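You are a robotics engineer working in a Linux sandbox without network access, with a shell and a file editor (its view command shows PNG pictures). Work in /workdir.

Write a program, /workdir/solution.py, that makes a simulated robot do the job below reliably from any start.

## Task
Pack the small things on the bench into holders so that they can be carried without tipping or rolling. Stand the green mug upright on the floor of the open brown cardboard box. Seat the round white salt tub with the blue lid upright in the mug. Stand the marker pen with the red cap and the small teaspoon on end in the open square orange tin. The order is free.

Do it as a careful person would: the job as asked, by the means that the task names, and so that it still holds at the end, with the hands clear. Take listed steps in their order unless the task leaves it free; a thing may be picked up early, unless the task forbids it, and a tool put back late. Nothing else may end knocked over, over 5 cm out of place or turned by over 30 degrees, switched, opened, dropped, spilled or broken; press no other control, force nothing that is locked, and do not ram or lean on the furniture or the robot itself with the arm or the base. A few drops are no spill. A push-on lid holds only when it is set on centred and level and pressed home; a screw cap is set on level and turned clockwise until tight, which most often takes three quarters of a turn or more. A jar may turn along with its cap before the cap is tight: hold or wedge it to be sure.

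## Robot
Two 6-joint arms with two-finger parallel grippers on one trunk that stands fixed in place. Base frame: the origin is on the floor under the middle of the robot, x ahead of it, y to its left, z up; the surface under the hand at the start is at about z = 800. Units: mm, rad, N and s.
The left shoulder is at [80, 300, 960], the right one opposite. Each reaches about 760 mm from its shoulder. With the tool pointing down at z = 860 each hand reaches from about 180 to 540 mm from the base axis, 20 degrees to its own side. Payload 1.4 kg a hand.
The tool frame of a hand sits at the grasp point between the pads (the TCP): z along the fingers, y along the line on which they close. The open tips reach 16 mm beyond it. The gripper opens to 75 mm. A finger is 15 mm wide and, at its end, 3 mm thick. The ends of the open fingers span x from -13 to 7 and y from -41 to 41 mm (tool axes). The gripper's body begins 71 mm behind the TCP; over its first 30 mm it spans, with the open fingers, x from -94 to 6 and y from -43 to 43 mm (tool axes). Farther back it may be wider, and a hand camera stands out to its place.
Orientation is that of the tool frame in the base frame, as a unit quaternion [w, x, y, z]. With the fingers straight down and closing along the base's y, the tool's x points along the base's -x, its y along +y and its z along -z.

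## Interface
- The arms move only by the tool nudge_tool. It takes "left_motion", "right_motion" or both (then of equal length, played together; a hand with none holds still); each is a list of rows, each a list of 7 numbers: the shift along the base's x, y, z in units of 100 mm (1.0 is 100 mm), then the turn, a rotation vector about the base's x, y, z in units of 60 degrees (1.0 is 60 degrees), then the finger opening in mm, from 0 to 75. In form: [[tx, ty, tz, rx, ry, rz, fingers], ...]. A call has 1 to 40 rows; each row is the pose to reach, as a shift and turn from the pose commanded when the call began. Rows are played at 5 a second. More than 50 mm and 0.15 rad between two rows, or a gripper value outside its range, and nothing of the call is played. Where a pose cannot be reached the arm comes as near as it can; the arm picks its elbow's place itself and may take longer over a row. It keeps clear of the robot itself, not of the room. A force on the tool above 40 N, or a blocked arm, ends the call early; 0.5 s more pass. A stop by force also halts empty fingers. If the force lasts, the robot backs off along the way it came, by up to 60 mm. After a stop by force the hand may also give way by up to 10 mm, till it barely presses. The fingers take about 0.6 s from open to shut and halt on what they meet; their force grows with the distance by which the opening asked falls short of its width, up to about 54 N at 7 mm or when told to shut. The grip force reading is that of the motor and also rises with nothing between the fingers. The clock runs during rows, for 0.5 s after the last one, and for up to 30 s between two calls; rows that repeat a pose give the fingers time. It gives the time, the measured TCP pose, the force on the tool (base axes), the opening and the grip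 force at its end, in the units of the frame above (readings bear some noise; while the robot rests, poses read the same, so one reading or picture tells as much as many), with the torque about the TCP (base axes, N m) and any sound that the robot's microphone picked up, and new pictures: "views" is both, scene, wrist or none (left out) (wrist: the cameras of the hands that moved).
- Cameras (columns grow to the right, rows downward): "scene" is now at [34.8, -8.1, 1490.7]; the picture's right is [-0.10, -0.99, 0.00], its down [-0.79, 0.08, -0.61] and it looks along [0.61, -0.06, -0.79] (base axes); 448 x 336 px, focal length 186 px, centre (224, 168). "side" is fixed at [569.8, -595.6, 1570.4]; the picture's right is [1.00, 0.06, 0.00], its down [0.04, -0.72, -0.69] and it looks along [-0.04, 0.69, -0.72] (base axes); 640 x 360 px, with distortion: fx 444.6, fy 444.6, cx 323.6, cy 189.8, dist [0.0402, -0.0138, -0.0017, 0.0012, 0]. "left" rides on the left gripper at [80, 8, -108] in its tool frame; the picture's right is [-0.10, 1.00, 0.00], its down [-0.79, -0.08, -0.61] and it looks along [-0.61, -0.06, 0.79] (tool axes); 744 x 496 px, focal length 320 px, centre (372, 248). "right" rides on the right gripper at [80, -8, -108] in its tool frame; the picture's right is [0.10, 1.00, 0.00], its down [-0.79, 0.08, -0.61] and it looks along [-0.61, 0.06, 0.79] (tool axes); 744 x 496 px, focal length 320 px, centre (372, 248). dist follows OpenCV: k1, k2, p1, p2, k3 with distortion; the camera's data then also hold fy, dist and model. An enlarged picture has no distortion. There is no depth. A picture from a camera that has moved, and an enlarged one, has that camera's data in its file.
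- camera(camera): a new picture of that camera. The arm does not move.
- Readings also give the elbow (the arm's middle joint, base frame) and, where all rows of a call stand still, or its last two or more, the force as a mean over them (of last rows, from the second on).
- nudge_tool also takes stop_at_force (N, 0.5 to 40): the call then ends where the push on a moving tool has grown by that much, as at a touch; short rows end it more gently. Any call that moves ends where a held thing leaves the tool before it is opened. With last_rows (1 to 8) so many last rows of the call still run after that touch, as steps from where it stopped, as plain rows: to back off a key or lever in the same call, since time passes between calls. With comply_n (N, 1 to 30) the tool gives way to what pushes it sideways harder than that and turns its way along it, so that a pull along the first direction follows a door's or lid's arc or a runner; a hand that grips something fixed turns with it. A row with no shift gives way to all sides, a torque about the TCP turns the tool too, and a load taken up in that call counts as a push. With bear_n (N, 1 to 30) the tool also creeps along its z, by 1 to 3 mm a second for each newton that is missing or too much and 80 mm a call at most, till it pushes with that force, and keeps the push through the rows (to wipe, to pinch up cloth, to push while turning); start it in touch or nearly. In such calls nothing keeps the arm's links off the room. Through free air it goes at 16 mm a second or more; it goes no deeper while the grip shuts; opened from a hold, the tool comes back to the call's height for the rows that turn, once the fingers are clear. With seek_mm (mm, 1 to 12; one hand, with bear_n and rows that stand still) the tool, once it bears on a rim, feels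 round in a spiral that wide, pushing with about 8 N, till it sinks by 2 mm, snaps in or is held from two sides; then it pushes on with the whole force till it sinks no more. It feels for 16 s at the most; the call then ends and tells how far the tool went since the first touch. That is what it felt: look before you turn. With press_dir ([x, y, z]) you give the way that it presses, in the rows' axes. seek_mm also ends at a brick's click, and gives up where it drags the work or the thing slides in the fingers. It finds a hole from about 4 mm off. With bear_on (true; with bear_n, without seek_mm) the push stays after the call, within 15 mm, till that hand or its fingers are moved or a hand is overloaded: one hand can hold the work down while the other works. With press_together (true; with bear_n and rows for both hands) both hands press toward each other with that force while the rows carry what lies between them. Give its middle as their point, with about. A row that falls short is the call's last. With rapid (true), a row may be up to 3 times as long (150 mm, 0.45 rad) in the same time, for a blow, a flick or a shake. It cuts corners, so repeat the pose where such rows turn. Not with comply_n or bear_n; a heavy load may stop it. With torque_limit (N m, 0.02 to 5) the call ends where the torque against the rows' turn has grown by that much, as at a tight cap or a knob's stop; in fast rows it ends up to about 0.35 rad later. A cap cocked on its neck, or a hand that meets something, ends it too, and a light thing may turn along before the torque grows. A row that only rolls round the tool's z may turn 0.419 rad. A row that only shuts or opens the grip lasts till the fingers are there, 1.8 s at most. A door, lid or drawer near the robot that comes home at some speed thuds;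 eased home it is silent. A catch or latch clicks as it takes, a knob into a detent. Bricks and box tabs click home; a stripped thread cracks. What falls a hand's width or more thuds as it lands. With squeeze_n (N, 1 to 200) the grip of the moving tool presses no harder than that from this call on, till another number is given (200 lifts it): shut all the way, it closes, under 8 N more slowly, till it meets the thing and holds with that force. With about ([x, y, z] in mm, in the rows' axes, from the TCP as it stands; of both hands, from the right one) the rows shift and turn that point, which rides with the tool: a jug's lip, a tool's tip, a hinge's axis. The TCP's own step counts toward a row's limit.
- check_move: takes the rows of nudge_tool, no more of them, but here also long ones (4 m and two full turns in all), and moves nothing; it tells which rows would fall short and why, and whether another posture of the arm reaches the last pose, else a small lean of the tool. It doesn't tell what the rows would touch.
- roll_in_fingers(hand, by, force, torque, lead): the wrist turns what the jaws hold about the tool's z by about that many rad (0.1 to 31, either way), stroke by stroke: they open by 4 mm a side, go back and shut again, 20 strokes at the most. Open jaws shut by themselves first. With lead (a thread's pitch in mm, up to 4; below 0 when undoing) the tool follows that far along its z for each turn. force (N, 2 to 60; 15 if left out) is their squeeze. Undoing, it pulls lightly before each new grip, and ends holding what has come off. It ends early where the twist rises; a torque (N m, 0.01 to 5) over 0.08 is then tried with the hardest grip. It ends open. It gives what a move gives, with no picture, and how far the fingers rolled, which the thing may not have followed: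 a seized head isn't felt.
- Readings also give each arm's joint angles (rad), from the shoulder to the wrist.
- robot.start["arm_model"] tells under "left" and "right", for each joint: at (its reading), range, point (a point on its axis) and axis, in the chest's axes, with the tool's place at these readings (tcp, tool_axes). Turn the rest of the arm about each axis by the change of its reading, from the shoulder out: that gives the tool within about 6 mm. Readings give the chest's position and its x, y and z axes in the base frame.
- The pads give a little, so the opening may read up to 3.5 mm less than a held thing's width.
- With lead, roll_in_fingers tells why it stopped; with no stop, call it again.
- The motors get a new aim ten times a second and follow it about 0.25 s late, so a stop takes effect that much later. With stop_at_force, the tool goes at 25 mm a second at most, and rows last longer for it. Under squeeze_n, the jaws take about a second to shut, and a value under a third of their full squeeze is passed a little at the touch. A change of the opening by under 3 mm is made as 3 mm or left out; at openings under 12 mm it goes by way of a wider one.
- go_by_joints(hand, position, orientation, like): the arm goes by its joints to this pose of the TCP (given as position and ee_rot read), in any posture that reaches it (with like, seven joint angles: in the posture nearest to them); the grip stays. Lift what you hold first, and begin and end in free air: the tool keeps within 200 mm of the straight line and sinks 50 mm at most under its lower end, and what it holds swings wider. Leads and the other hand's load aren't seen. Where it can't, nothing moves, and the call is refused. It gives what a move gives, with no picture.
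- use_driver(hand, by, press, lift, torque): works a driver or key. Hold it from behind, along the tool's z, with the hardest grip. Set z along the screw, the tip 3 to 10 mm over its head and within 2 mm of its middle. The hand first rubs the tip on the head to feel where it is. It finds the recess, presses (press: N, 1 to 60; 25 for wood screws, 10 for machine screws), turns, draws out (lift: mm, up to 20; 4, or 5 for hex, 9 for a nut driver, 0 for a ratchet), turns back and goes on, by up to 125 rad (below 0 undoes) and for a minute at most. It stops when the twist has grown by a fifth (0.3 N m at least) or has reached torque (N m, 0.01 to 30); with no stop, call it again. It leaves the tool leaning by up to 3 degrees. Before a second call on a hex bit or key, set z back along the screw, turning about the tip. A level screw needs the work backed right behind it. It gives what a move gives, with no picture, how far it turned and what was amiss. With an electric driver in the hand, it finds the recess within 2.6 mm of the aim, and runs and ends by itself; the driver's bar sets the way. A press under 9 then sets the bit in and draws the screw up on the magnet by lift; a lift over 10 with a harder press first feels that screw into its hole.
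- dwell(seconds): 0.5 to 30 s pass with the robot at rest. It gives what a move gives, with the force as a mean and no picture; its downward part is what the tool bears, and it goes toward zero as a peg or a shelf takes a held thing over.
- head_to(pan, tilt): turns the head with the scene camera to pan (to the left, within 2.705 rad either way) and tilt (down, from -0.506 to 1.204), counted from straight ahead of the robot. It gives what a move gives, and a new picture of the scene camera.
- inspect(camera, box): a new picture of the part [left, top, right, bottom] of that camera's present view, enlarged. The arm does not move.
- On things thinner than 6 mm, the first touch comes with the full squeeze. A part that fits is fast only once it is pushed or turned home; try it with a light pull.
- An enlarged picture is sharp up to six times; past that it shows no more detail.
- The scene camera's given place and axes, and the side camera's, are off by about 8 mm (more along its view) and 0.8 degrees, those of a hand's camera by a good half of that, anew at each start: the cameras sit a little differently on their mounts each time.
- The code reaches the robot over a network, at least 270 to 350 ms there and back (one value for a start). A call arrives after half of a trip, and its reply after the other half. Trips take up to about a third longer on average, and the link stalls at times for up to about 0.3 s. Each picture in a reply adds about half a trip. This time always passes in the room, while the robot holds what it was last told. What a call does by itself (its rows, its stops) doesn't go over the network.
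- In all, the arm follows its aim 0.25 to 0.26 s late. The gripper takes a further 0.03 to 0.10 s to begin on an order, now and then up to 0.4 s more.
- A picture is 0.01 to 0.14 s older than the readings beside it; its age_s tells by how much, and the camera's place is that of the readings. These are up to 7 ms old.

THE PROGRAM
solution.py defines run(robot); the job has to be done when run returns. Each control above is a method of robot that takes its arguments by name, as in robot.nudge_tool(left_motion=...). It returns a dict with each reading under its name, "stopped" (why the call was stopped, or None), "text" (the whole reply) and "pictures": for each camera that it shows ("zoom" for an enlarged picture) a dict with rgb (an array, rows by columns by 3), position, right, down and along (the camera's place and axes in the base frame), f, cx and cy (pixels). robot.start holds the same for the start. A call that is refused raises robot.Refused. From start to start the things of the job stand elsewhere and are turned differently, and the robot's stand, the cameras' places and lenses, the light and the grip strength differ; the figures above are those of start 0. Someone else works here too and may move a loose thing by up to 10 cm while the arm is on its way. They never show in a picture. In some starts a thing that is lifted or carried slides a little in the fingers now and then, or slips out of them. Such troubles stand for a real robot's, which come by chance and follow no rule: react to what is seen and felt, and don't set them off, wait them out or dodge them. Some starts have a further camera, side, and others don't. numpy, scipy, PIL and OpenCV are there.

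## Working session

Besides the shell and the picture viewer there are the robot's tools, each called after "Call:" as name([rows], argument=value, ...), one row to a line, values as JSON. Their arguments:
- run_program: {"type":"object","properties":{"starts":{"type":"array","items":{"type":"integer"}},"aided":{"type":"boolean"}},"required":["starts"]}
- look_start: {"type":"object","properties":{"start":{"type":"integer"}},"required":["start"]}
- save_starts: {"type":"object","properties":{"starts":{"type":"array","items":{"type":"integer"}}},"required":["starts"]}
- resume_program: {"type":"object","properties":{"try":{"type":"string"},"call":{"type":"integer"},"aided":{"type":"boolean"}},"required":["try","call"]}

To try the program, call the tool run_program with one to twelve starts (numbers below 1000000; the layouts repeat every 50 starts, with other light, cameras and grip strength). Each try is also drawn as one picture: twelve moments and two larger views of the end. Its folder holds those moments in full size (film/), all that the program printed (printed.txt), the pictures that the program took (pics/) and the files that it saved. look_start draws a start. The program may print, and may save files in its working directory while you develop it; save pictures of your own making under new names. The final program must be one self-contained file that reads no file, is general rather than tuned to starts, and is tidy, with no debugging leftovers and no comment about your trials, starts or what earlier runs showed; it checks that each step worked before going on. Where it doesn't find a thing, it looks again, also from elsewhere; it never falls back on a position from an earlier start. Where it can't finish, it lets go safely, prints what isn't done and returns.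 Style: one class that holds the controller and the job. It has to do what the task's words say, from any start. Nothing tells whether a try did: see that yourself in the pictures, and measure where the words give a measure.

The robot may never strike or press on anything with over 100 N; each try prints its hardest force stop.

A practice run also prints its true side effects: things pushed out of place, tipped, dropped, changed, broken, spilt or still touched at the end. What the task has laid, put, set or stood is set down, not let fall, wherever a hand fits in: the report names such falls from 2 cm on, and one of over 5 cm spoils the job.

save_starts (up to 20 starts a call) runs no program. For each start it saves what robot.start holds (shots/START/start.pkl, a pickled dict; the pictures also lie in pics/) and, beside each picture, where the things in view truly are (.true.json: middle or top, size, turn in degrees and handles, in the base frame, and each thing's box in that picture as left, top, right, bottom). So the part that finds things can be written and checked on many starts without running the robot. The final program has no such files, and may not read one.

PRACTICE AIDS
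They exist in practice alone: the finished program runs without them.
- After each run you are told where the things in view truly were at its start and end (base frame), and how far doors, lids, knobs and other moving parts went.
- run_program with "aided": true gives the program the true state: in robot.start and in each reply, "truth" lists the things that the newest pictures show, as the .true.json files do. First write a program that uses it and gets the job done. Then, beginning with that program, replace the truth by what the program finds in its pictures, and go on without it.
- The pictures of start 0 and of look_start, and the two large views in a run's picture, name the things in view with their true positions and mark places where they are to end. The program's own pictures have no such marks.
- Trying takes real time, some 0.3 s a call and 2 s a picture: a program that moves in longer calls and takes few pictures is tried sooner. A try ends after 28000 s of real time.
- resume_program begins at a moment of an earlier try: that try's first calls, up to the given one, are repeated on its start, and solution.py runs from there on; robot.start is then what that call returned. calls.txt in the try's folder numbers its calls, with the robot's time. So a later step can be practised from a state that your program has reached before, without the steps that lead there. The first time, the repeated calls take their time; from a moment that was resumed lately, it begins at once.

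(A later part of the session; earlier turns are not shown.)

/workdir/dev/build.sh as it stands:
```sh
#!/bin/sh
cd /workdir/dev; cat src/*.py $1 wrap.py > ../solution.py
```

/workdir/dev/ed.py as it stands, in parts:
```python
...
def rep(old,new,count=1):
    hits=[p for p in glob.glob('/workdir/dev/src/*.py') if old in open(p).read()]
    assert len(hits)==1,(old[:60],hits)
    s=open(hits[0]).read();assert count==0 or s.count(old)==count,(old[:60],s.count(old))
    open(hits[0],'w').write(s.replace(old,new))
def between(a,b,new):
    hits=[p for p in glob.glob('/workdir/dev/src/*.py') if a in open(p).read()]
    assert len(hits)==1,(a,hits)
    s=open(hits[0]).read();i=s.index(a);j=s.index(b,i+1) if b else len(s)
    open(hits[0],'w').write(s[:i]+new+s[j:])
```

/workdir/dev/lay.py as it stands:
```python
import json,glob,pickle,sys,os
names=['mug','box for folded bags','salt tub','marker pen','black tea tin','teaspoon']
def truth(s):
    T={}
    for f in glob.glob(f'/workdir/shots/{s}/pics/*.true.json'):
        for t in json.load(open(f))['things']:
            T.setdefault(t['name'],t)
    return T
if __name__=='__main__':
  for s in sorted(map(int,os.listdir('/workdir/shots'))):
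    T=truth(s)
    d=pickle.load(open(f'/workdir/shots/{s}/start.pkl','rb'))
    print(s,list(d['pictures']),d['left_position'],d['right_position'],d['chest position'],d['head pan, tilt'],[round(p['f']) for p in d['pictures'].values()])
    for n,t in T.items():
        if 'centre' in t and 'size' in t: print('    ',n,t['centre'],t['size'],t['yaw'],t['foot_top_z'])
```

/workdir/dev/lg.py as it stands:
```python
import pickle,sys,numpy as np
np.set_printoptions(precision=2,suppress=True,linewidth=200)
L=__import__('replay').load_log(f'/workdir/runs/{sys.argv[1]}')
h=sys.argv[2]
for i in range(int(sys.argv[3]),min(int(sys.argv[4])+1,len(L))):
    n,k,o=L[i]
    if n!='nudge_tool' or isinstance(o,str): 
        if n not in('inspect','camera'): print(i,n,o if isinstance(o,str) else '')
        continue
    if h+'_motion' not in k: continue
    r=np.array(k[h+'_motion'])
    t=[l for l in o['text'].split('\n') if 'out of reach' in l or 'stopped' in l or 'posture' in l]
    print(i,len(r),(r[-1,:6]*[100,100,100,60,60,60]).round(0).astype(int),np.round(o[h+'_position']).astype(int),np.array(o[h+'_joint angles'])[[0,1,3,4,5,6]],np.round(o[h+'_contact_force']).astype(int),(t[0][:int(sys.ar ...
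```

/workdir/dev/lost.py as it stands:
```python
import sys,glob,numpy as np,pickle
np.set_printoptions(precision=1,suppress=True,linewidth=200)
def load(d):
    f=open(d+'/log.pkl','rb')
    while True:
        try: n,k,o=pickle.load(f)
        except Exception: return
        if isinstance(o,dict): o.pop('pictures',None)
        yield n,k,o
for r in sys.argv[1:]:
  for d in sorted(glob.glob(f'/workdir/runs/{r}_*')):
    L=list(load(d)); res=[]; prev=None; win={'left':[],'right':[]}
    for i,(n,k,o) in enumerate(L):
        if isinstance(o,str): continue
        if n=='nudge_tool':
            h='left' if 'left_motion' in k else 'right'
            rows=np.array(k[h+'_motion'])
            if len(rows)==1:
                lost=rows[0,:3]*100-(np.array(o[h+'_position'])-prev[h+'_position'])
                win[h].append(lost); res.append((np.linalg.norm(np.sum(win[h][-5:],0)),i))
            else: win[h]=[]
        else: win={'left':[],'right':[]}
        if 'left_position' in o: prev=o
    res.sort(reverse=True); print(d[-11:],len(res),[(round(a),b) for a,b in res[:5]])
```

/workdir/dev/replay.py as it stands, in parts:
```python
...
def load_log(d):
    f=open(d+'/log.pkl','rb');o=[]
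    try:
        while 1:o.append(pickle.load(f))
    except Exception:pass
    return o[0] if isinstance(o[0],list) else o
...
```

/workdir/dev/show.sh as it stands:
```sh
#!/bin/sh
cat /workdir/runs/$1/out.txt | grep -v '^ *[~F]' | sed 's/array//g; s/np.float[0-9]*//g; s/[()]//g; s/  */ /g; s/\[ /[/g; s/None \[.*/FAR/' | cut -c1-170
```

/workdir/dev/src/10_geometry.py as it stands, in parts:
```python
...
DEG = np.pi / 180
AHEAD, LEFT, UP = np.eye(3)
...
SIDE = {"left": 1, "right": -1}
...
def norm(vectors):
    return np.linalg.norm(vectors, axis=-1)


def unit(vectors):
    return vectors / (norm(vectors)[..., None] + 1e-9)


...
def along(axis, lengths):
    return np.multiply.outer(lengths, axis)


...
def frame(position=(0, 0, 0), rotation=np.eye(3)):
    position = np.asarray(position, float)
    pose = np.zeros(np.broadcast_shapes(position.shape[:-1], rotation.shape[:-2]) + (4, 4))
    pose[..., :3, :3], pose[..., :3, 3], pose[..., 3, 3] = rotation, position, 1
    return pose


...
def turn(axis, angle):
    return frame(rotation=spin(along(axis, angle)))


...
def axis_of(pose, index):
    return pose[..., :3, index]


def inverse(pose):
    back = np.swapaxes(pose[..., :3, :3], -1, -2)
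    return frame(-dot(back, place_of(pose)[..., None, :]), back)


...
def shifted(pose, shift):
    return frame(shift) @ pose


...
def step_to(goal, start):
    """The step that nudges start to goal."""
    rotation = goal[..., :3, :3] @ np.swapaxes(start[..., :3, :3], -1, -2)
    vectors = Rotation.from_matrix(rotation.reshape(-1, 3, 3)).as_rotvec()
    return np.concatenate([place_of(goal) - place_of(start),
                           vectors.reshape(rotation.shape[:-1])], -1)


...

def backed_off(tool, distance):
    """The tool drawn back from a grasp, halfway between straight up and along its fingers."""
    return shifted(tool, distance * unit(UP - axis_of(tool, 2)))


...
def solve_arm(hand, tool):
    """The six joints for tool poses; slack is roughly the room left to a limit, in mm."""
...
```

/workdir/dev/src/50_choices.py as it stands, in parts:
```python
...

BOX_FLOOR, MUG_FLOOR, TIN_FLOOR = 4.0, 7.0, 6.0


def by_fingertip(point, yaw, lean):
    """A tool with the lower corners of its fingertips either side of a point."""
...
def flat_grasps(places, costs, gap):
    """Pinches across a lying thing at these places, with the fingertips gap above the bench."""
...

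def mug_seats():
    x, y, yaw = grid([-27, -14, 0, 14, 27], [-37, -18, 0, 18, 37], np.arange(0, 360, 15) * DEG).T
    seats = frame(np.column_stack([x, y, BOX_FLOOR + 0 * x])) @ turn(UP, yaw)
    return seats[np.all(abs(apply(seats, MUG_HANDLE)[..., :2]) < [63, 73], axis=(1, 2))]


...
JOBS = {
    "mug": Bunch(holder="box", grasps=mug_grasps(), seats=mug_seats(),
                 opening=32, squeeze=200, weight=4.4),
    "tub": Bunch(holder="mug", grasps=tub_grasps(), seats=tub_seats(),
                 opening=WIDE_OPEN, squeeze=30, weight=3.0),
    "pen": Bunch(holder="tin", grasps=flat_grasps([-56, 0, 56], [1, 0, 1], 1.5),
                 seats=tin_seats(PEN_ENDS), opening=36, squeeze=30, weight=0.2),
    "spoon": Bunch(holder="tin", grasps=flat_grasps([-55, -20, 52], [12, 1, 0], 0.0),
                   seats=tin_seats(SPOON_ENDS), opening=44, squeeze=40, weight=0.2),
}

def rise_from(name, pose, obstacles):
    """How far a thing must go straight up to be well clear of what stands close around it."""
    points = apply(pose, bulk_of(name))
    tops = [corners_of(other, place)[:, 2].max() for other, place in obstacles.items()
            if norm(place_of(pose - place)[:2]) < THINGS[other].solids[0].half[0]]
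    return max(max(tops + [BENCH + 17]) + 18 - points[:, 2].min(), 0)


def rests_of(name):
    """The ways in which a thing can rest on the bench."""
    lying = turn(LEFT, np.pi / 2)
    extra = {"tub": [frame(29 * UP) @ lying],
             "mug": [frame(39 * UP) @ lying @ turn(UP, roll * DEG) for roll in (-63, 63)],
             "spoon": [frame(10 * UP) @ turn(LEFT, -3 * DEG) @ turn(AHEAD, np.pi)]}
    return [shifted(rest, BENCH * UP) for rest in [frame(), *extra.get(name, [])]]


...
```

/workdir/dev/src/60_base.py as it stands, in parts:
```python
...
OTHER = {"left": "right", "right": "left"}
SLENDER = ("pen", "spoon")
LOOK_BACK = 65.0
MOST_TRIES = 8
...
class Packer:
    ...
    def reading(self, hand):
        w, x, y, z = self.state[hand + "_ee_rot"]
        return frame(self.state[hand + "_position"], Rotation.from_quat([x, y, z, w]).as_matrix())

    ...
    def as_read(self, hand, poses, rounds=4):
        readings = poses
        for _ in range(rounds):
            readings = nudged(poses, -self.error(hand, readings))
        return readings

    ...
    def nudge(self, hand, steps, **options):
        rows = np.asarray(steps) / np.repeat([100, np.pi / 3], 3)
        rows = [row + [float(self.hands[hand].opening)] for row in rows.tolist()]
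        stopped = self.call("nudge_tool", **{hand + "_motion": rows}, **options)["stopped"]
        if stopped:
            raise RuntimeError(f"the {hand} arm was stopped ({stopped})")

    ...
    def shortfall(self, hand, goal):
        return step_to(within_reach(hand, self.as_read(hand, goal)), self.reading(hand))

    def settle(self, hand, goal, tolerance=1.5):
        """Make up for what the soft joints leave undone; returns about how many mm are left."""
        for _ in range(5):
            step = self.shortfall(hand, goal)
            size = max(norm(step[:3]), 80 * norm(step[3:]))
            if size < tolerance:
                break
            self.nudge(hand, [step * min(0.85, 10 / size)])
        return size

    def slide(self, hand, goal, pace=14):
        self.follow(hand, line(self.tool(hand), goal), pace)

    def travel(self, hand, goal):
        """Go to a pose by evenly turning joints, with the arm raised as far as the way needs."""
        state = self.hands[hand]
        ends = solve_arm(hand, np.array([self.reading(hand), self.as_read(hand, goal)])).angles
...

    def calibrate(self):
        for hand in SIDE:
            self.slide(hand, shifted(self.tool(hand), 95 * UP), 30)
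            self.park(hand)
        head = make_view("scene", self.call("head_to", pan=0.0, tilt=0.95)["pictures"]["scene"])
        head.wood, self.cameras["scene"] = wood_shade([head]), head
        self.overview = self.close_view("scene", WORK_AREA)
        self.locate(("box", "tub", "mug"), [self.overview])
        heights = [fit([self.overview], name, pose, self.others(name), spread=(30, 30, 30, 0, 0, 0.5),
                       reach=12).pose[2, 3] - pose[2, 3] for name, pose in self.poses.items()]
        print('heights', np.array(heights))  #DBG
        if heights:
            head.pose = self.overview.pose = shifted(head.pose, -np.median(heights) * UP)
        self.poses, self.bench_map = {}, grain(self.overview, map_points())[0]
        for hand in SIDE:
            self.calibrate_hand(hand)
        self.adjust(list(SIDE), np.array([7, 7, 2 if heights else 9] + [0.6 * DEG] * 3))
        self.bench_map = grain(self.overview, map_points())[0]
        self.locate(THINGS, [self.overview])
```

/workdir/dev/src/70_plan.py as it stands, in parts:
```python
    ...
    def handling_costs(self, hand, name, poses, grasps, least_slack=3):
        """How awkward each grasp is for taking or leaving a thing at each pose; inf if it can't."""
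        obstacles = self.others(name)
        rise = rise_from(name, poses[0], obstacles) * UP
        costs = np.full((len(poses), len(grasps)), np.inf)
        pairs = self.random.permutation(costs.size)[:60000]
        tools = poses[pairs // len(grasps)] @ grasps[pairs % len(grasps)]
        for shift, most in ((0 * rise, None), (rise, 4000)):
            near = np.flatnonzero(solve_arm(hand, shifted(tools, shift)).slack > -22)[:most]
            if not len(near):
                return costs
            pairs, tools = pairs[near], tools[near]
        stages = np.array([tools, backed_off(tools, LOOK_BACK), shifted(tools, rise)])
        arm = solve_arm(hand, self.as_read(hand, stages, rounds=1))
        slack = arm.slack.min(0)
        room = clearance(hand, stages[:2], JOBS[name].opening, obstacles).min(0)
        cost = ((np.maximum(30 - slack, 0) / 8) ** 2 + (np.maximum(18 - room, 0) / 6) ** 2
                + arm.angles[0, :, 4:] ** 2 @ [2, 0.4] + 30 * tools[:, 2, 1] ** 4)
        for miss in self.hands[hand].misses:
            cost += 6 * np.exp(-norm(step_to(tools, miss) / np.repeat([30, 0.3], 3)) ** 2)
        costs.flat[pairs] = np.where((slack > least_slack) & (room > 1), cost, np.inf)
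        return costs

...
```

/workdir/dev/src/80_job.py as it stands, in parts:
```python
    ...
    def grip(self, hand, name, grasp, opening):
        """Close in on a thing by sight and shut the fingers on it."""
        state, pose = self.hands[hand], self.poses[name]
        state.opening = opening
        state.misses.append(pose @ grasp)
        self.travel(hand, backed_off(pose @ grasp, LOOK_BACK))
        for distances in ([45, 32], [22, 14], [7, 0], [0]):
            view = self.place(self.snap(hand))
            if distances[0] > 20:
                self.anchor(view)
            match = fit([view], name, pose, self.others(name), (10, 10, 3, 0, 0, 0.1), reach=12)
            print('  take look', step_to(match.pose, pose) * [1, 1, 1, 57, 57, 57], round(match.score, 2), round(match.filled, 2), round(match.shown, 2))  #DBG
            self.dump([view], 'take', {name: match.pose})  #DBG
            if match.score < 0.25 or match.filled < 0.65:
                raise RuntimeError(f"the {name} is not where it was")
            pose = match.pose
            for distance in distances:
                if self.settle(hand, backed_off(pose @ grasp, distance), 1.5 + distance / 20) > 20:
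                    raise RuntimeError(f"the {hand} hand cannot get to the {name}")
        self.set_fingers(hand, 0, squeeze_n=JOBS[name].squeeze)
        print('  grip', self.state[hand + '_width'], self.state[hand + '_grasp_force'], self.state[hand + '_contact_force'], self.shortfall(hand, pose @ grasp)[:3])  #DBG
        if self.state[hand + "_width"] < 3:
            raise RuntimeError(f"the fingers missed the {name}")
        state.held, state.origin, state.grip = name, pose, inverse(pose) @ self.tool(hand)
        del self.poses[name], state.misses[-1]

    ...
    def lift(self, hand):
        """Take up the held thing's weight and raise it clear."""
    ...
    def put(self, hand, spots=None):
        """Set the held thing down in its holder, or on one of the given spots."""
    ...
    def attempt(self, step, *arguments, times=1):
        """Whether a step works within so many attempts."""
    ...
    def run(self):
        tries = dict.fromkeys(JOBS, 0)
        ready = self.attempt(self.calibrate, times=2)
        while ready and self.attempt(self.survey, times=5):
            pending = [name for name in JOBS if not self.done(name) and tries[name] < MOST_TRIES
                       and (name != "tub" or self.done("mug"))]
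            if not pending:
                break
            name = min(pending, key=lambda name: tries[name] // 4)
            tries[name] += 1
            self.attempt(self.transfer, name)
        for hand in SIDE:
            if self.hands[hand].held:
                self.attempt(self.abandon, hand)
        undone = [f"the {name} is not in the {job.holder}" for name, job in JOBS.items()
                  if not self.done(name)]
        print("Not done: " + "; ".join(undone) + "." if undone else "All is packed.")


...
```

```bash
cd /workdir/dev && ./show.sh 024_start27 | grep -v -e locate -e lower | tail -32; python3 lg.py 024_start27 left 322 336 200;python3 lg.py 024_start27 right 322 336 200; python3 lg.py 024_start22 left 236 253 100; python3 lg.py 024_start22 right 236 253 100
```

```text
Trouble: the fingers missed the spoon.
MOVE spoon right 13.0 [54.4 0. 17.4] -29/21/0 call 380
 take look [0.1 0.3 0.2 0. 0. -0.1] 0.98 0.97 1.0
 take look [0.1 -0.2 0.2 0. 0. 0. ] 0.97 0.97 1.0
 take look [-0.2 0.8 0.3 0. 0. 0.1] 0.96 0.96 1.0
 take look [-0.2 0.5 0.3 0. 0. 0.2] 0.96 0.96 1.0
 grip 27.5 33.9 [-1.1, -0.4, 2.5] [0.2 -0.5 0.2]
!! 397 stopped in row 5 right hand: the held thing left the tool; the commanded pose is now the measured one []
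Trouble: the right arm was stopped stopped in row 5 right hand: the held thing left the tool; the commanded pose is now the measured one.
MOVE spoon right 12.9 relay [52.5 0. 16.7] -31/7/0 call 421
 take look [0. 0.5 0. 0. 0. -0.3] 0.98 0.98 1.0
 take look [0.2 -0.5 0.2 0. 0. 0.1] 0.98 0.99 1.0
 take look [-0. -0. 0.3 0. 0. 0.1] 0.98 0.99 1.0
 take look [-0.1 0.5 0.3 0. 0. 0.1] 0.98 0.99 0.98
 grip 27.5 38.7 [-1.1, 0.2, 1.0] [-0.5 0.5 -0.1]
 in hand [0.1 0.8 -0.5 0.2 0.1 0.4] 0.98 0.97 [0.77] 27.5
 put cost 6.564449354172436
 in hand [-0.8 0.3 1. -0.3 0.3 -0. ] 0.89 0.8 [0.09, 0.61, 0.79] 27.5
 unloaded [275.2 94.3 816.7]
MOVE spoon left 6.5 [53.5 0. 16.5] -122/-7/0 call 467
 take look [-0.7 -0.6 0.4 0. 0. 0.8] 0.94 0.92 0.75
 take look [0.2 0.3 0.5 0. 0. -0.2] 0.94 0.91 0.72
 take look [1.1 1.1 0.3 0. 0. 0.2] 0.99 0.97 0.72
 take look [0.4 0.7 0.3 0. 0. -0. ] 0.99 0.97 0.71
 grip 27.3 33.6 [-0.4, 0.1, 1.8] [0.6 0.3 1.2]
 in hand [-0. -1.3 -0.8 -0.2 -0.8 0.4] 1.0 0.99 [0.53] 27.3
 put cost 5.772312701664686
 holder [-0.1 0.6 0. 0. 0. 0.9] 0.73 [0.21, 0.82] [[0., 0.], [-0. , 0.6]]
 in hand [-0.5 -0.3 1.5 -0.4 0.3 0.3] 0.0 1.0 [0.0, 0.77, 0.53] 27.3
 unloaded [399.2 -42.3 926. ]
All is packed.
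cpu 80.220507778 MB 394
326 15 [ -30   71 -191    0   32  -69] [ 255 -316  912] [-0.14 -0.46  2.44  0.79  1.52  0.08] [ 2 -2  1] right hand out of reach, approached as far as the arm can: row 12 (row 12: the arm would meet the robot's body; short by 11.0 mm and 0.122 rad)
328 1 [  2   2 -10  -1  -1  -4] [ 255 -316  912] [-0.14 -0.46  2.44  0.79  1.52  0.08] [ 2 -1  2] right hand out of reach, approached as far as the arm can: row 1 (row 1: the arm would meet the robot's body; short by 10.0 mm and 0.07 rad)
329 1 [  2   2 -10  -1  -1  -4] [ 255 -316  912] [-0.14 -0.46  2.44  0.79  1.52  0.08] [ 1 -2  2] right hand out of reach, approached as far as the arm can: row 1 (row 1: the arm would meet the robot's body; short by 10.0 mm and 0.07 rad)
330 1 [  2   2 -10  -1  -1  -4] [ 255 -316  912] [-0.14 -0.46  2.44  0.79  1.52  0.08] [ 2 -1  2] right hand out of reach, approached as far as the arm can: row 1 (row 1: the arm would meet the robot's body; short by 10.0 mm and 0.07 rad)
331 1 [  2   2 -10  -1  -1  -4] [ 255 -316  912] [-0.14 -0.46  2.44  0.79  1.52  0.08] [ 2 -1  2] right hand out of reach, approached as far as the arm can: row 1 (row 1: the arm would meet the robot's body; short by 10.0 mm and 0.07 rad)
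332 1 [  2   2 -10  -1  -1  -4] [ 255 -316  912] [-0.14 -0.46  2.44  0.79  1.52  0.08] [ 2 -2  3] right hand out of reach, approached as far as the arm can: row 1 (row 1: the arm would meet the robot's body; short by 10.0 mm and 0.07 rad)
333 1 [  2   1 -10  -1  -1  -3] [ 255 -316  912] [-0.14 -0.46  2.44  0.79  1.52  0.08] [ 1 -2  1] right hand out of reach, approached as far as the arm can: row 1 (row 1: the arm would meet the robot's body; short by 10.0 mm and 0.052 rad)
334 1 [  2   1 -10  -1  -1  -3] [ 255 -316  912] [-0.14 -0.46  2.44  0.79  1.52  0.08] [ 2 -1  1] right hand out of reach, approached as far as the arm can: row 1 (row 1: the arm would meet the robot's body; short by 10.0 mm and 0.052 rad)
335 1 [  2   1 -10  -1  -1  -3] [ 255 -316  912] [-0.14 -0.46  2.44  0.79  1.52  0.08] [ 2 -2  2] right hand out of reach, approached as far as the arm can: row 1 (row 1: the arm would meet the robot's body; short by 10.0 mm and 0.052 rad)
336 1 [  2   1 -10  -1  -1  -3] [ 255 -316  912] [-0.14 -0.46  2.44  0.79  1.52  0.08] [ 3 -1  2] right hand out of reach, approached as far as the arm can: row 1 (row 1: the arm would meet the robot's body; short by 10.0 mm and 0.052 rad)
253 dwell 
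237 1 [ 1 -1 -8  0  0  0] [ 295 -245  842] [ 0.26 -0.34  2.77  0.09  1.65  0.15] [0 1 1] 
238 1 [ 3  1 -8  0  0  0] [ 299 -243  834] [ 0.26 -0.29  2.78  0.03  1.65  0.15] [0 0 4] 
240 1 [ 2  0 -6  0  0  0] [ 301 -244  827] [ 0.26 -0.25  2.78 -0.01  1.65  0.15] [-1  2  3] 
241 1 [ 2  0 -6  0  0  0] [ 302 -243  826] [ 0.26 -0.24  2.79 -0.03  1.65  0.15] [-1  2  4] right hand out of reach, approached as far as the arm can: row 1 (row 1: the arm would meet the robo
242 1 [ 1  0 -5  0  0  0] [ 302 -243  826] [ 0.26 -0.24  2.79 -0.03  1.65  0.15] [0 1 2] right hand out of reach, approached as far as the arm can: row 1 (row 1: the arm would meet the robo
243 1 [ 1  0 -5  0  0  0] [ 302 -243  826] [ 0.26 -0.24  2.79 -0.03  1.65  0.15] [0 0 2] right hand out of reach, approached as far as the arm can: row 1 (row 1: the arm would meet the robo
244 1 [ 1  0 -5  0  0  0] [ 302 -243  826] [ 0.26 -0.24  2.79 -0.03  1.65  0.15] [-1  2  2] right hand out of reach, approached as far as the arm can: row 1 (row 1: the arm would meet the robo
245 1 [ 1  0 -5  0  0  0] [ 302 -243  826] [ 0.26 -0.24  2.79 -0.03  1.65  0.15] [0 1 3] right hand out of reach, approached as far as the arm can: row 1 (row 1: the arm would meet the robo
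247 1 [ 2  0 -5  0  0  0] [ 302 -243  826] [ 0.26 -0.24  2.79 -0.03  1.65  0.15] [0 1 2] right hand out of reach, approached as far as the arm can: row 1 (row 1: the arm would meet the robo
248 1 [ 2  0 -5  0  0  0] [ 302 -243  826] [ 0.26 -0.24  2.79 -0.03  1.65  0.15] [-1  0  1] right hand out of reach, approached as far as the arm can: row 1 (row 1: the arm would meet the robo
249 1 [ 2  0 -5  0  0  0] [ 302 -243  826] [ 0.26 -0.24  2.79 -0.03  1.65  0.15] [0 1 2] right hand out of reach, approached as far as the arm can: row 1 (row 1: the arm would meet the robo
250 1 [ 2  0 -5  0  0  0] [ 302 -243  826] [ 0.26 -0.24  2.79 -0.03  1.65  0.15] [0 2 3] right hand out of reach, approached as far as the arm can: row 1 (row 1: the arm would meet the robo
251 1 [ 2  0 -5  0  0  0] [ 302 -243  826] [ 0.26 -0.24  2.79 -0.03  1.65  0.15] [1 1 2] right hand out of reach, approached as far as the arm can: row 1 (row 1: the arm would meet the robo
252 5 [0 0 0 0 0 0] [ 301 -244  824] [ 0.26 -0.23  2.79 -0.03  1.65  0.15] [1 1 1] 
253 dwell 
```

```bash
cd /workdir/dev && python3 - <<'E'
s=open('lost.py').read()
s=s.replace("L=list(load(d));","""
    try: L=__import__('replay').load_log(d)
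    except Exception: continue
   """)
open('lost.py','w').write(s)
E
python3 lost.py 019 020 021 022 023
```

```text
/019_start0 101 [(23, 162), (21, 168), (21, 144), (21, 167), (19, 169)]
/019_start3 97 [(10, 176), (10, 100), (9, 101), (9, 177), (8, 103)]
019_start31 171 [(11, 463), (11, 464), (10, 158), (10, 164), (10, 512)]
/019_start7 139 [(20, 192), (20, 436), (18, 433), (17, 106), (17, 193)]
020_start31 24 [(25, 28), (23, 33), (22, 34), (22, 27), (21, 32)]
021_start31 53 [(81, 45), (77, 44), (68, 43), (58, 42), (44, 32)]
022_start20 13 [(6, 132), (5, 131), (4, 134), (3, 138), (3, 137)]
022_start31 61 [(14, 178), (13, 59), (12, 61), (12, 60), (10, 58)]
/022_start5 34 [(12, 125), (10, 124), (9, 65), (7, 123), (7, 101)]
022_start81 69 [(20, 179), (16, 177), (16, 194), (12, 195), (12, 192)]
023_start10 78 [(11, 80), (10, 81), (9, 79), (9, 70), (9, 246)]
023_start11 73 [(15, 83), (15, 84), (10, 82), (10, 222), (8, 136)]
023_start12 70 [(8, 95), (7, 96), (7, 97), (5, 206), (5, 217)]
023_start13 87 [(8, 63), (8, 62), (7, 61), (7, 59), (7, 60)]
023_start14 84 [(21, 199), (21, 205), (17, 204), (15, 198), (14, 185)]
023_start15 110 [(13, 247), (12, 197), (12, 246), (11, 199), (10, 204)]
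023_start16 102 [(16, 204), (15, 203), (14, 202), (11, 74), (10, 82)]
/023_start8 65 [(7, 70), (7, 140), (6, 141), (6, 212), (6, 64)]
/023_start9 73 [(8, 212), (7, 216), (7, 217), (6, 94), (6, 289)]
```

```bash
cd /workdir/dev && ./show.sh 027_start59 | grep -v -e lower | head -50 | cut -c1-150; cat lay_down.py
```

```text
 locate box [[540.5, 213.7, 800. ], 60, 1.0, 1.0, [551.3, 219.4, 800. ], 151, 0.34, 1.0]
 locate tub [[330.5, 174.8, 800. ], 3, 1.0, 1.0, [216.4, 546.8, 800. ], -4, 0.25, 0.86]
 locate mug [[481.3, -20.5, 800. ], 72, 0.97, 1.0, [481.3, -20.6, 800. ], 72, 0.97, 1.0]
heights [-7.5 -7.5 -1.8]
left mount [0.1 1.2 1.7] unmatched []
park anchor True
right mount [2.3 -0.5 -3.5] unmatched []
park anchor True
 locate box [[541. , 220.8, 800. ], 60, 1.0, 1.0, [541. , 220.8, 800. ], 60, 1.0, 1.0]
 locate tub [[331. , 181.4, 800. ], 2, 1.0, 1.0, [214.9, 557.4, 800. ], 4, 0.25, 0.86]
 locate tin [[482.1, -183.4, 800. ], 77, 0.91, 1.0, [482. , -183.4, 800. ], -13, 0.91, 1.0]
 locate mug [[483.2, -15.5, 800. ], 73, 0.96, 1.0, [483.2, -15.5, 800. ], 73, 0.96, 1.0]
 locate pen [[335.6, 41.1, 800. ], -60, 0.97, 1.0, [335.6, 41.2, 800. ], -60, 0.97, 1.0]
 locate spoon [[326.6, -183.7, 800. ], -83, 0.98, 1.0, [968. , 501.6, 800. ], 135, 0.48, 1.0]
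 locate box [[541.4, 220.6, 800. ], 60, 0.96, 2.64]
 locate tub [[330.9, 181.3, 800. ], 11, 0.99, 2.79]
 locate tin [[482.2, -183.3, 800. ], 77, 0.8, 2.73]
 locate mug [[483.1, -15.5, 800. ], 72, 0.95, 2.97]
 locate pen [[335.4, 41.3, 800. ], -59, 0.94, 2.81]
 locate spoon [[326.6, -184. , 800. ], -82, 0.97, 2.08]
MOVE lay tub right 1.9908044694485807
 take look [0. 1.5 0.1 0. 0. -0.3] 1.0 1.0 0.65
 take look [0.2 -0.4 0.4 0. 0. -0.2] 1.0 1.0 0.74
 take look [-0.4 -0.3 -0.4 0. 0. -0.1] 0.92 1.0 0.77
 take look [-0.3 0.1 -0.3 0. 0. -0.1] 0.66 1.0 0.77
 grip 55.2 28.7 [-1.0, -2.5, 1.1] [-1.7 -1.9 -1.6]
 in hand [-0.6 0.3 0.5 0.2 0.7 -0.1] 0.7 1.0 [0.54] 55.2
 put cost 1.072093146958262
!! 83 stopped in row 1 right hand: the held thing left the tool; the commanded pose is now the measured one []
Trouble: the right arm was stopped stopped in row 1 right hand: the held thing left the tool; the commanded pose is now the measured one.
!! 84 FAR
 locate box [[540.4, 213.7, 800. ], 60, 1.0, 1.0]
 locate tub [[216.4, 547. , 800. ], 4, 0.25, 0.85, [288.1, -326.4, 800. ], -1, 0.13, 1.0]
 locate tub [[483.2, -12.6, 807. ], 62, 0.04, 0.54, [483.2, -12.6, 807. ], -163, 0.04, 0.54]
 locate tub [[315.4, -397.9, 829. ], 74, 0.8, 1.0, [315.4, -397.9, 829. ], 74, 0.8, 1.0]
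 locate mug [[481.3, -20.5, 800. ], 72, 0.97, 1.0]
heights [-7.4 -6.4 -1.8 -2.8 -6.3 -5.3]
left mount [0.2 1.3 1.6] unmatched []
park anchor True
right mount [-2.4 -8.2 12.5] unmatched [[629.7, -146.8, 1029.5]]
park anchor True
 locate box [[543.6, 218.8, 800. ], 60, 1.0, 1.0, [545.7, 218.8, 800. ], 158, 0.42, 1.0]
 locate tub [[217.9, 556.1, 800. ], 0, 0.24, 0.86]
 locate tub [[317.6, -398.2, 829. ], 73, 0.82, 1.0, [317.6, -398.2, 829. ], 73, 0.82, 1.0]
 locate tin [[483.4, -185.7, 800. ], 77, 0.92, 1.0, [483.4, -185.7, 800. ], 77, 0.92, 1.0]
 locate mug [[485.1, -17.6, 800. ], 73, 0.96, 1.0, [485.1, -17.6, 800. ], 73, 0.96, 1.0]
 locate pen [[337.4, 39.5, 800. ], -60, 0.97, 1.0, [337.5, 39.5, 800. ], -60, 0.97, 1.0]
 locate spoon [[327.7, -185.2, 800. ], -83, 0.96, 1.0, [335.6, -282.4, 800. ], 93, 0.64, 0.48]
 locate box [[544.2, 218.8, 800. ], 60, 0.94, 2.6]
 locate tub [[317.6, -398.2, 829. ], 74, 0.77, 1.95]


_cal = Packer.calibrate
def _calibrate(self):
    _cal(self); self.survey()
    name = ['tub', 'mug'][int(self.poses['tin'][1, 3] > -100)]
    spots, costs = self.free_spots(name)
    rest = shifted(rests_of(name)[1], -BENCH * UP - 55 * AHEAD)
    spots = spots @ rest
    if name == 'tub':
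        spots = spots @ turn(UP, self.random.integers(0, 36, len(spots)) * 10 * DEG)
    move = self.best_move(name, spots, costs)
    print('MOVE lay', name, move.hand, move.cost)
    self.grip(move.hand, name, move.grasp, JOBS[name].opening); self.lift(move.hand); self.put(move.hand, (spots, costs))
    del self.poses[name]
    self.call('dwell', seconds=5)
Packer.calibrate = _calibrate
del JOBS['pen'], JOBS['spoon']
```

```bash
cd /workdir/dev && cat ed.py && python3 - <<'E'
from ed import *
between('    def settle(', '    def slide(', '''    def settle(self, hand, goal, tolerance=1.5):
        """Make up for what the soft joints leave undone, unless something holds the hand back."""
        lost = np.zeros(6)
        for _ in range(5):
            step, before = self.shortfall(hand, goal), self.reading(hand)
            size = max(norm(step[:3]), 80 * norm(step[3:]))
            if size < tolerance:
                break
            step *= min(0.85, 10 / size)
            self.nudge(hand, [step])
            lost += step - step_to(self.reading(hand), before)
            if norm(lost[:3]) > 26:
                self.nudge(hand, along(lost, np.linspace(-0.2, -1, 5)))
                raise RuntimeError(f"the {hand} hand is held back")

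''')
rep('''                if self.settle(hand, backed_off(pose @ grasp, distance), 1.5 + distance / 20) > 20:
                    raise RuntimeError(f"the {hand} hand cannot get to the {name}")
''','''                self.settle(hand, approach(name, pose, grasp, distance), 1.5 + distance / 20)
''')
rep("self.travel(hand, backed_off(pose @ grasp, LOOK_BACK))","self.travel(hand, approach(name, pose, grasp, LOOK_BACK))")
rep('''def rise_from(''','''def approach(name, pose, grasp, distance):
    """The tool on its way to a grasp; a round thing is approached from its top end, even if it lies."""
    return backed_off(pose @ grasp, distance, UP if name in SLENDER else axis_of(pose, 2))


def rise_from(''')
rep('''def backed_off(tool, distance):
    """The tool drawn back from a grasp, halfway between straight up and along its fingers."""
    return shifted(tool, distance * unit(UP - axis_of(tool, 2)))''','''def backed_off(tool, distance, away=UP):
    """The tool drawn back from a grasp, halfway between the way given and along its fingers."""
    return shifted(tool, distance * unit(away - axis_of(tool, 2)))''')
rep('SLENDER = ("pen", "spoon")\n','')
rep('BOX_FLOOR, MUG_FLOOR, TIN_FLOOR = 4.0, 7.0, 6.0\n','''BOX_FLOOR, MUG_FLOOR, TIN_FLOOR = 4.0, 7.0, 6.0
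SLENDER = ("pen", "spoon")
FACE_DOWN = frame(10 * UP) @ turn(LEFT, -3 * DEG) @ turn(AHEAD, np.pi)
''')
rep('"spoon": [frame(10 * UP) @ turn(LEFT, -3 * DEG) @ turn(AHEAD, np.pi)]}','"spoon": [FACE_DOWN]}')
rep('''def mug_seats():''','''def spoon_grasps():
    grasps, costs = flat_grasps([-55, -20, 52], [12, 1, 0], 0.0)
    return np.concatenate([grasps, inverse(FACE_DOWN) @ grasps]), np.tile(costs, 2)


def mug_seats():''')
rep('grasps=flat_grasps([-55, -20, 52], [12, 1, 0], 0.0),\n                   seats','grasps=spoon_grasps(),\n                   seats')
between('        pairs = self.random.permutation(costs.size)','        arm = solve_arm(hand, self.as_read(hand, stages','''        pairs = self.random.permutation(costs.size)[:60000]
        for shift, most in ((0 * rise, None), (rise, 4000)):
            tools = poses[pairs // len(grasps)] @ grasps[pairs % len(grasps)]
            pairs = pairs[solve_arm(hand, shifted(tools, shift)).slack > -22][:most]
            if not len(pairs):
                return costs
        poses, grasps = poses[pairs // len(grasps)], grasps[pairs % len(grasps)]
        tools = poses @ grasps
        stages = np.array([tools, approach(name, poses, grasps, LOOK_BACK), shifted(tools, rise)])
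''')
rep('''    def calibrate(self):
        for hand in SIDE:
''','''    def calibrate(self):
        """Map the bench with the head camera and learn the errors of the cameras and arms."""
        self.poses = {}
        for hand, state in self.hands.items():
            state.sightings, state.model = [], None
''')
rep('''            if self.hands[hand].held:
                self.attempt(self.abandon, hand)
''','''            self.attempt(self.abandon if self.hands[hand].held else self.let_go, hand)
''')
s=open('lay_down.py').read()
s=s.replace("    self.grip(move.hand, name, move.grasp, JOBS[name].opening); self.lift(move.hand); self.put(move.hand, (spots, costs))\n    del self.poses[name]","""    try:
        self.grip(move.hand, name, move.grasp, JOBS[name].opening); self.lift(move.hand); self.put(move.hand, (spots, costs))
    except RuntimeError as e: print('lay trouble', e)
    self.poses.pop(name, None)""")
open('lay_down.py','w').write(s)
E
./build.sh lay_down.py && python3 -c "
import sys; sys.path.insert(0,'/workdir'); import solution" && python3 plantest.py mug,tub,pen,spoon 0 1 2 | tail -20
```

```text
import glob
def rep(old,new,count=1):
    hits=[p for p in glob.glob('/workdir/dev/src/*.py') if old in open(p).read()]
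    assert len(hits)==1,(old[:60],hits)
    s=open(hits[0]).read();assert count==0 or s.count(old)==count,(old[:60],s.count(old))
    open(hits[0],'w').write(s.replace(old,new))
def between(a,b,new):
    hits=[p for p in glob.glob('/workdir/dev/src/*.py') if a in open(p).read()]
    assert len(hits)==1,(a,hits)
    s=open(hits[0]).read();i=s.index(a);j=s.index(b,i+1) if b else len(s)
    open(hits[0],'w').write(s[:i]+new+s[j:])Traceback (most recent call last):
  File "/workdir/dev/plantest.py", line 20, in <module>
    m=job.plan(n)
  File "/workdir/solution.py", line 1286, in plan
    seats, seat_costs = self.seats(name)
                        ~~~~~~~~~~^^^^^^
  File "/workdir/solution.py", line 1251, in seats
    base = self.poses[JOBS[name].holder]
                      ~~~~^^^^^^
KeyError: 'pen'
```

```bash
cd /workdir/dev && ./build.sh && python3 plantest.py mug,tub,pen,spoon 0 1 2 | tail -20; ./build.sh lay_down.py
```

```text
 0 | mug (tow r 67 r38 s40) R15 66 s30 > L3 58 s41 | tub L6 70 s29 | pen L3 -21 s29 x59 62 | spoon R12 42 s146 x57 -44 4s
 1 | mug L1 50 s37 | tub L6 70 s29 | pen L2 -7 s62 x57 76 | spoon R7 -14 s92 x54 73 2s
 2 | mug (tow l 67 r38 s27) L13 66 s15 | tub L7 70 s25 | pen R8 35 s77 x-60 -41 | spoon R6 0 s89 x52 87 2s
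```

Call:
run_program(starts=[59,69,76])

```text
start 59: the program ran to its end; ended at 432 s after 327 calls; force stops 0; side effects: none; picture: runs/028_start59/film.png
truly, at the start (base frame, mm): mug middle [483.0, 4.0, 847.0], turned 72.0 degrees; bag box top [538.0, 223.0, 804.0], turned 60.0 degrees; salt tub middle [328.0, 185.0, 861.0], turned -29.0 degrees; marker pen middle [331.0, 44.0, 809.0], turned -60.0 degrees; black tea tin middle [476.0, -180.0, 856.0], turned -104.0 degrees; teaspoon middle [321.0, -181.0, 807.0], turned -84.0 degrees; box for folded bags middle [538.0, 223.0, 845.0], turned 60.0 degrees; rubber stamp middle [580.0, -540.0, 839.0], turned -90.0 degrees; left packing bench drawer middle [573.0, 138.0, 672.0], slid to 0.0 (shut 0.0, open 620.0); flour scoop middle [710.0, -395.0, 821.0], turned 0.0 degrees; lid middle [730.0, -230.0, 809.0], turned -90.0 degrees; ink pad middle [590.0, -670.0, 808.0], turned -90.0 degrees
truly, at the end (base frame, mm): mug middle [524.0, 251.0, 851.0], turned 89.0 degrees; bag box top [538.0, 223.0, 804.0], turned 60.0 degrees; salt tub middle [528.0, 232.0, 872.0], turned -34.0 degrees; marker pen middle [331.0, 44.0, 809.0], turned -60.0 degrees; black tea tin middle [476.0, -180.0, 856.0], turned -104.0 degrees; teaspoon middle [321.0, -181.0, 807.0], turned -84.0 degrees; box for folded bags middle [538.0, 223.0, 845.0], turned 60.0 degrees; rubber stamp middle [580.0, -540.0, 839.0], turned -90.0 degrees
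truly, parts that move: left packing bench drawer slides from 0 (shut) to 620 (open) mm: 0 at the start, 0 to 0 on the way, 0 at the end; price checker switch turns from -7 (shut) to 7 (open) degrees: -7 at the start, -7 to -7 on the way, -7 at the end; right packing bench drawer slides from 0 (shut) to 620 (open) mm: 0 at the start, 0 to 0 on the way, 0 at the end

start 69: the program ran to its end; ended at 347 s after 238 calls; force stops 0; side effects: none; picture: runs/028_start69/film.png
truly, at the start (base frame, mm): mug middle [687.0, -35.0, 847.0], turned -61.0 degrees; bag box top [644.0, 210.0, 804.0], turned 64.0 degrees; salt tub middle [319.0, 235.0, 861.0], turned -179.0 degrees; marker pen middle [298.0, 89.0, 809.0], turned -122.0 degrees; black tea tin middle [500.0, -24.0, 856.0], turned 10.0 degrees; teaspoon middle [366.0, -217.0, 807.0], turned 80.0 degrees; box for folded bags middle [644.0, 210.0, 845.0], turned 64.0 degrees; lid middle [730.0, -280.0, 809.0], turned -90.0 degrees; rubber stamp middle [580.0, -590.0, 839.0], turned -90.0 degrees; left packing bench drawer middle [573.0, 88.0, 672.0], slid to 0.0 (shut 0.0, open 620.0)
truly, at the end (base frame, mm): mug middle [654.0, 193.0, 851.0], turned -39.0 degrees; bag box top [644.0, 210.0, 804.0], turned 64.0 degrees; salt tub middle [645.0, 203.0, 872.0], turned -177.0 degrees; marker pen middle [298.0, 89.0, 809.0], turned -122.0 degrees; black tea tin middle [500.0, -24.0, 856.0], turned 10.0 degrees; teaspoon middle [366.0, -217.0, 807.0], turned 80.0 degrees; rubber stamp middle [580.0, -590.0, 839.0], turned -90.0 degrees
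truly, parts that move: left packing bench drawer slides from 0 (shut) to 620 (open) mm: 0 at the start, 0 to 0 on the way, 0 at the end; price checker switch turns from -7 (shut) to 7 (open) degrees: -7 at the start, -7 to -7 on the way, -7 at the end; spray bottle trigger turns from 0 (shut) to 20 (open) degrees: -0 at the start, -0 to -0 on the way, -0 at the end

start 76: the program ran to its end; ended at 394 s after 313 calls; force stops 0; side effects: none; picture: runs/028_start76/film.png
truly, at the start (base frame, mm): mug middle [675.0, -127.0, 847.0], turned -91.0 degrees; bag box top [620.0, 320.0, 804.0], turned 121.0 degrees; salt tub middle [355.0, 180.0, 861.0], turned -62.0 degrees; marker pen middle [537.0, 150.0, 809.0], turned -18.0 degrees; black tea tin middle [439.0, 2.0, 856.0], turned -178.0 degrees; teaspoon middle [378.0, -122.0, 807.0], turned 63.0 degrees; box for folded bags middle [620.0, 320.0, 845.0], turned 121.0 degrees; rubber stamp middle [630.0, -490.0, 839.0], turned -90.0 degrees; left packing bench drawer middle [623.0, 188.0, 672.0], slid to 0.0 (shut 0.0, open 620.0); flour scoop middle [760.0, -345.0, 821.0], turned 0.0 degrees; right packing bench drawer middle [623.0, -528.0, 672.0], slid to 0.0 (shut 0.0, open 620.0); ink pad middle [640.0, -620.0, 808.0], turned -90.0 degrees; lid middle [780.0, -180.0, 809.0], turned -90.0 degrees
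truly, at the end (base frame, mm): mug middle [631.0, 314.0, 851.0], turned 29.0 degrees; bag box top [620.0, 320.0, 804.0], turned 121.0 degrees; salt tub middle [618.0, 307.0, 872.0], turned -55.0 degrees; marker pen middle [537.0, 150.0, 809.0], turned -18.0 degrees; black tea tin middle [382.0, 29.0, 856.0], turned -179.0 degrees; teaspoon middle [378.0, -122.0, 807.0], turned 63.0 degrees; box for folded bags middle [620.0, 320.0, 845.0], turned 121.0 degrees; rubber stamp middle [630.0, -490.0, 839.0], turned -90.0 degrees
truly, parts that move: left packing bench drawer slides from 0 (shut) to 620 (open) mm: 0 at the start, 0 to 0 on the way, 0 at the end; right packing bench drawer slides from 0 (shut) to 620 (open) mm: 0 at the start, 0 to 0 on the way, 0 at the end; price checker switch turns from -7 (shut) to 7 (open) degrees: -7 at the start, -7 to -7 on the way, -7 at the end
```

```bash
cd /workdir/dev && for s in 59 69 76; do echo == $s; ./show.sh 028_start$s | grep -e MOVE -e Trouble -e TOW -e Trying -e '!!' -e packed -e 'Not done' -e 'lay' | cut -c1-140; done
```

```text
== 59
MOVE lay tub right 1.9871808455442728
MOVE mug left 0.0 [-36.8 4.6 88.4] -33/28/0 call 124
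MOVE tub right 15.0 relay [0. 0. 108.] -120/-36/-10 call 184
MOVE tub right 14.6 relay [0. 0. 108.] 13/62/0 call 229
MOVE tub left 7.2 [0. 0. 108.] 3/54/0 call 277
All is packed.
== 69
MOVE lay mug left 10.120840641599608
MOVE mug left 4.8 [-17.7 30.9 85.4] 78/-32/-18 call 122
MOVE tub left 7.8 [0. 0. 108.] -12/46/0 call 180
All is packed.
== 76
MOVE lay mug right 4.695259464512045
MOVE mug right 9.1 relay [-30.8 17.9 85.4] 93/-32/12 call 139
MOVE mug left 0.8 [9.6 34.8 86.6] -43/50/0 call 187
MOVE tub left 6.7 [0. 0. 108.] -8/62/0 call 250
All is packed.
```

View /workdir/runs/028_start69/film.png

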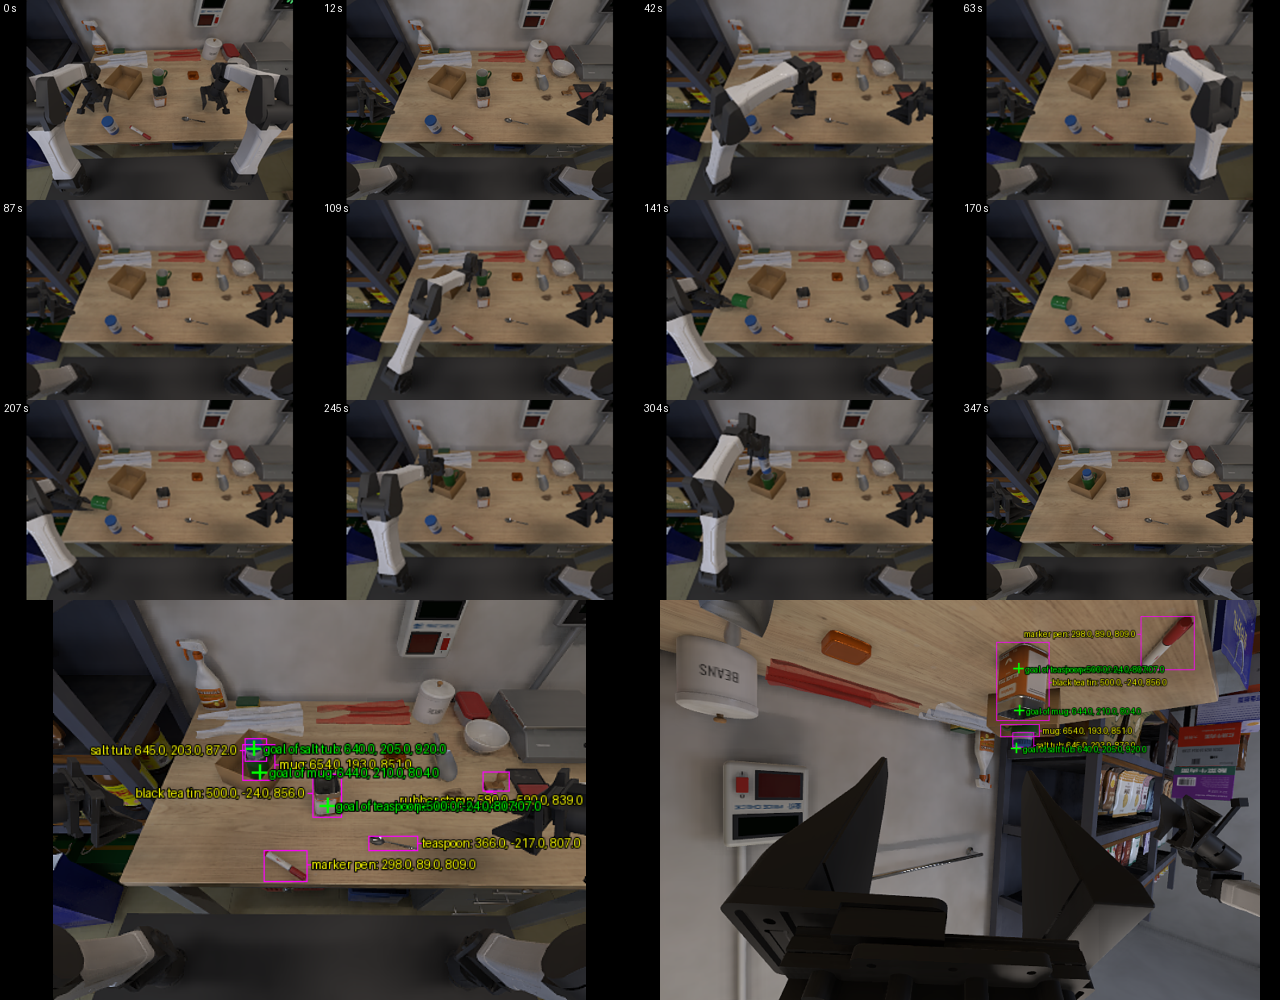

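```bash
cd /workdir/dev && ./build.sh
```

```text
(no output)
```

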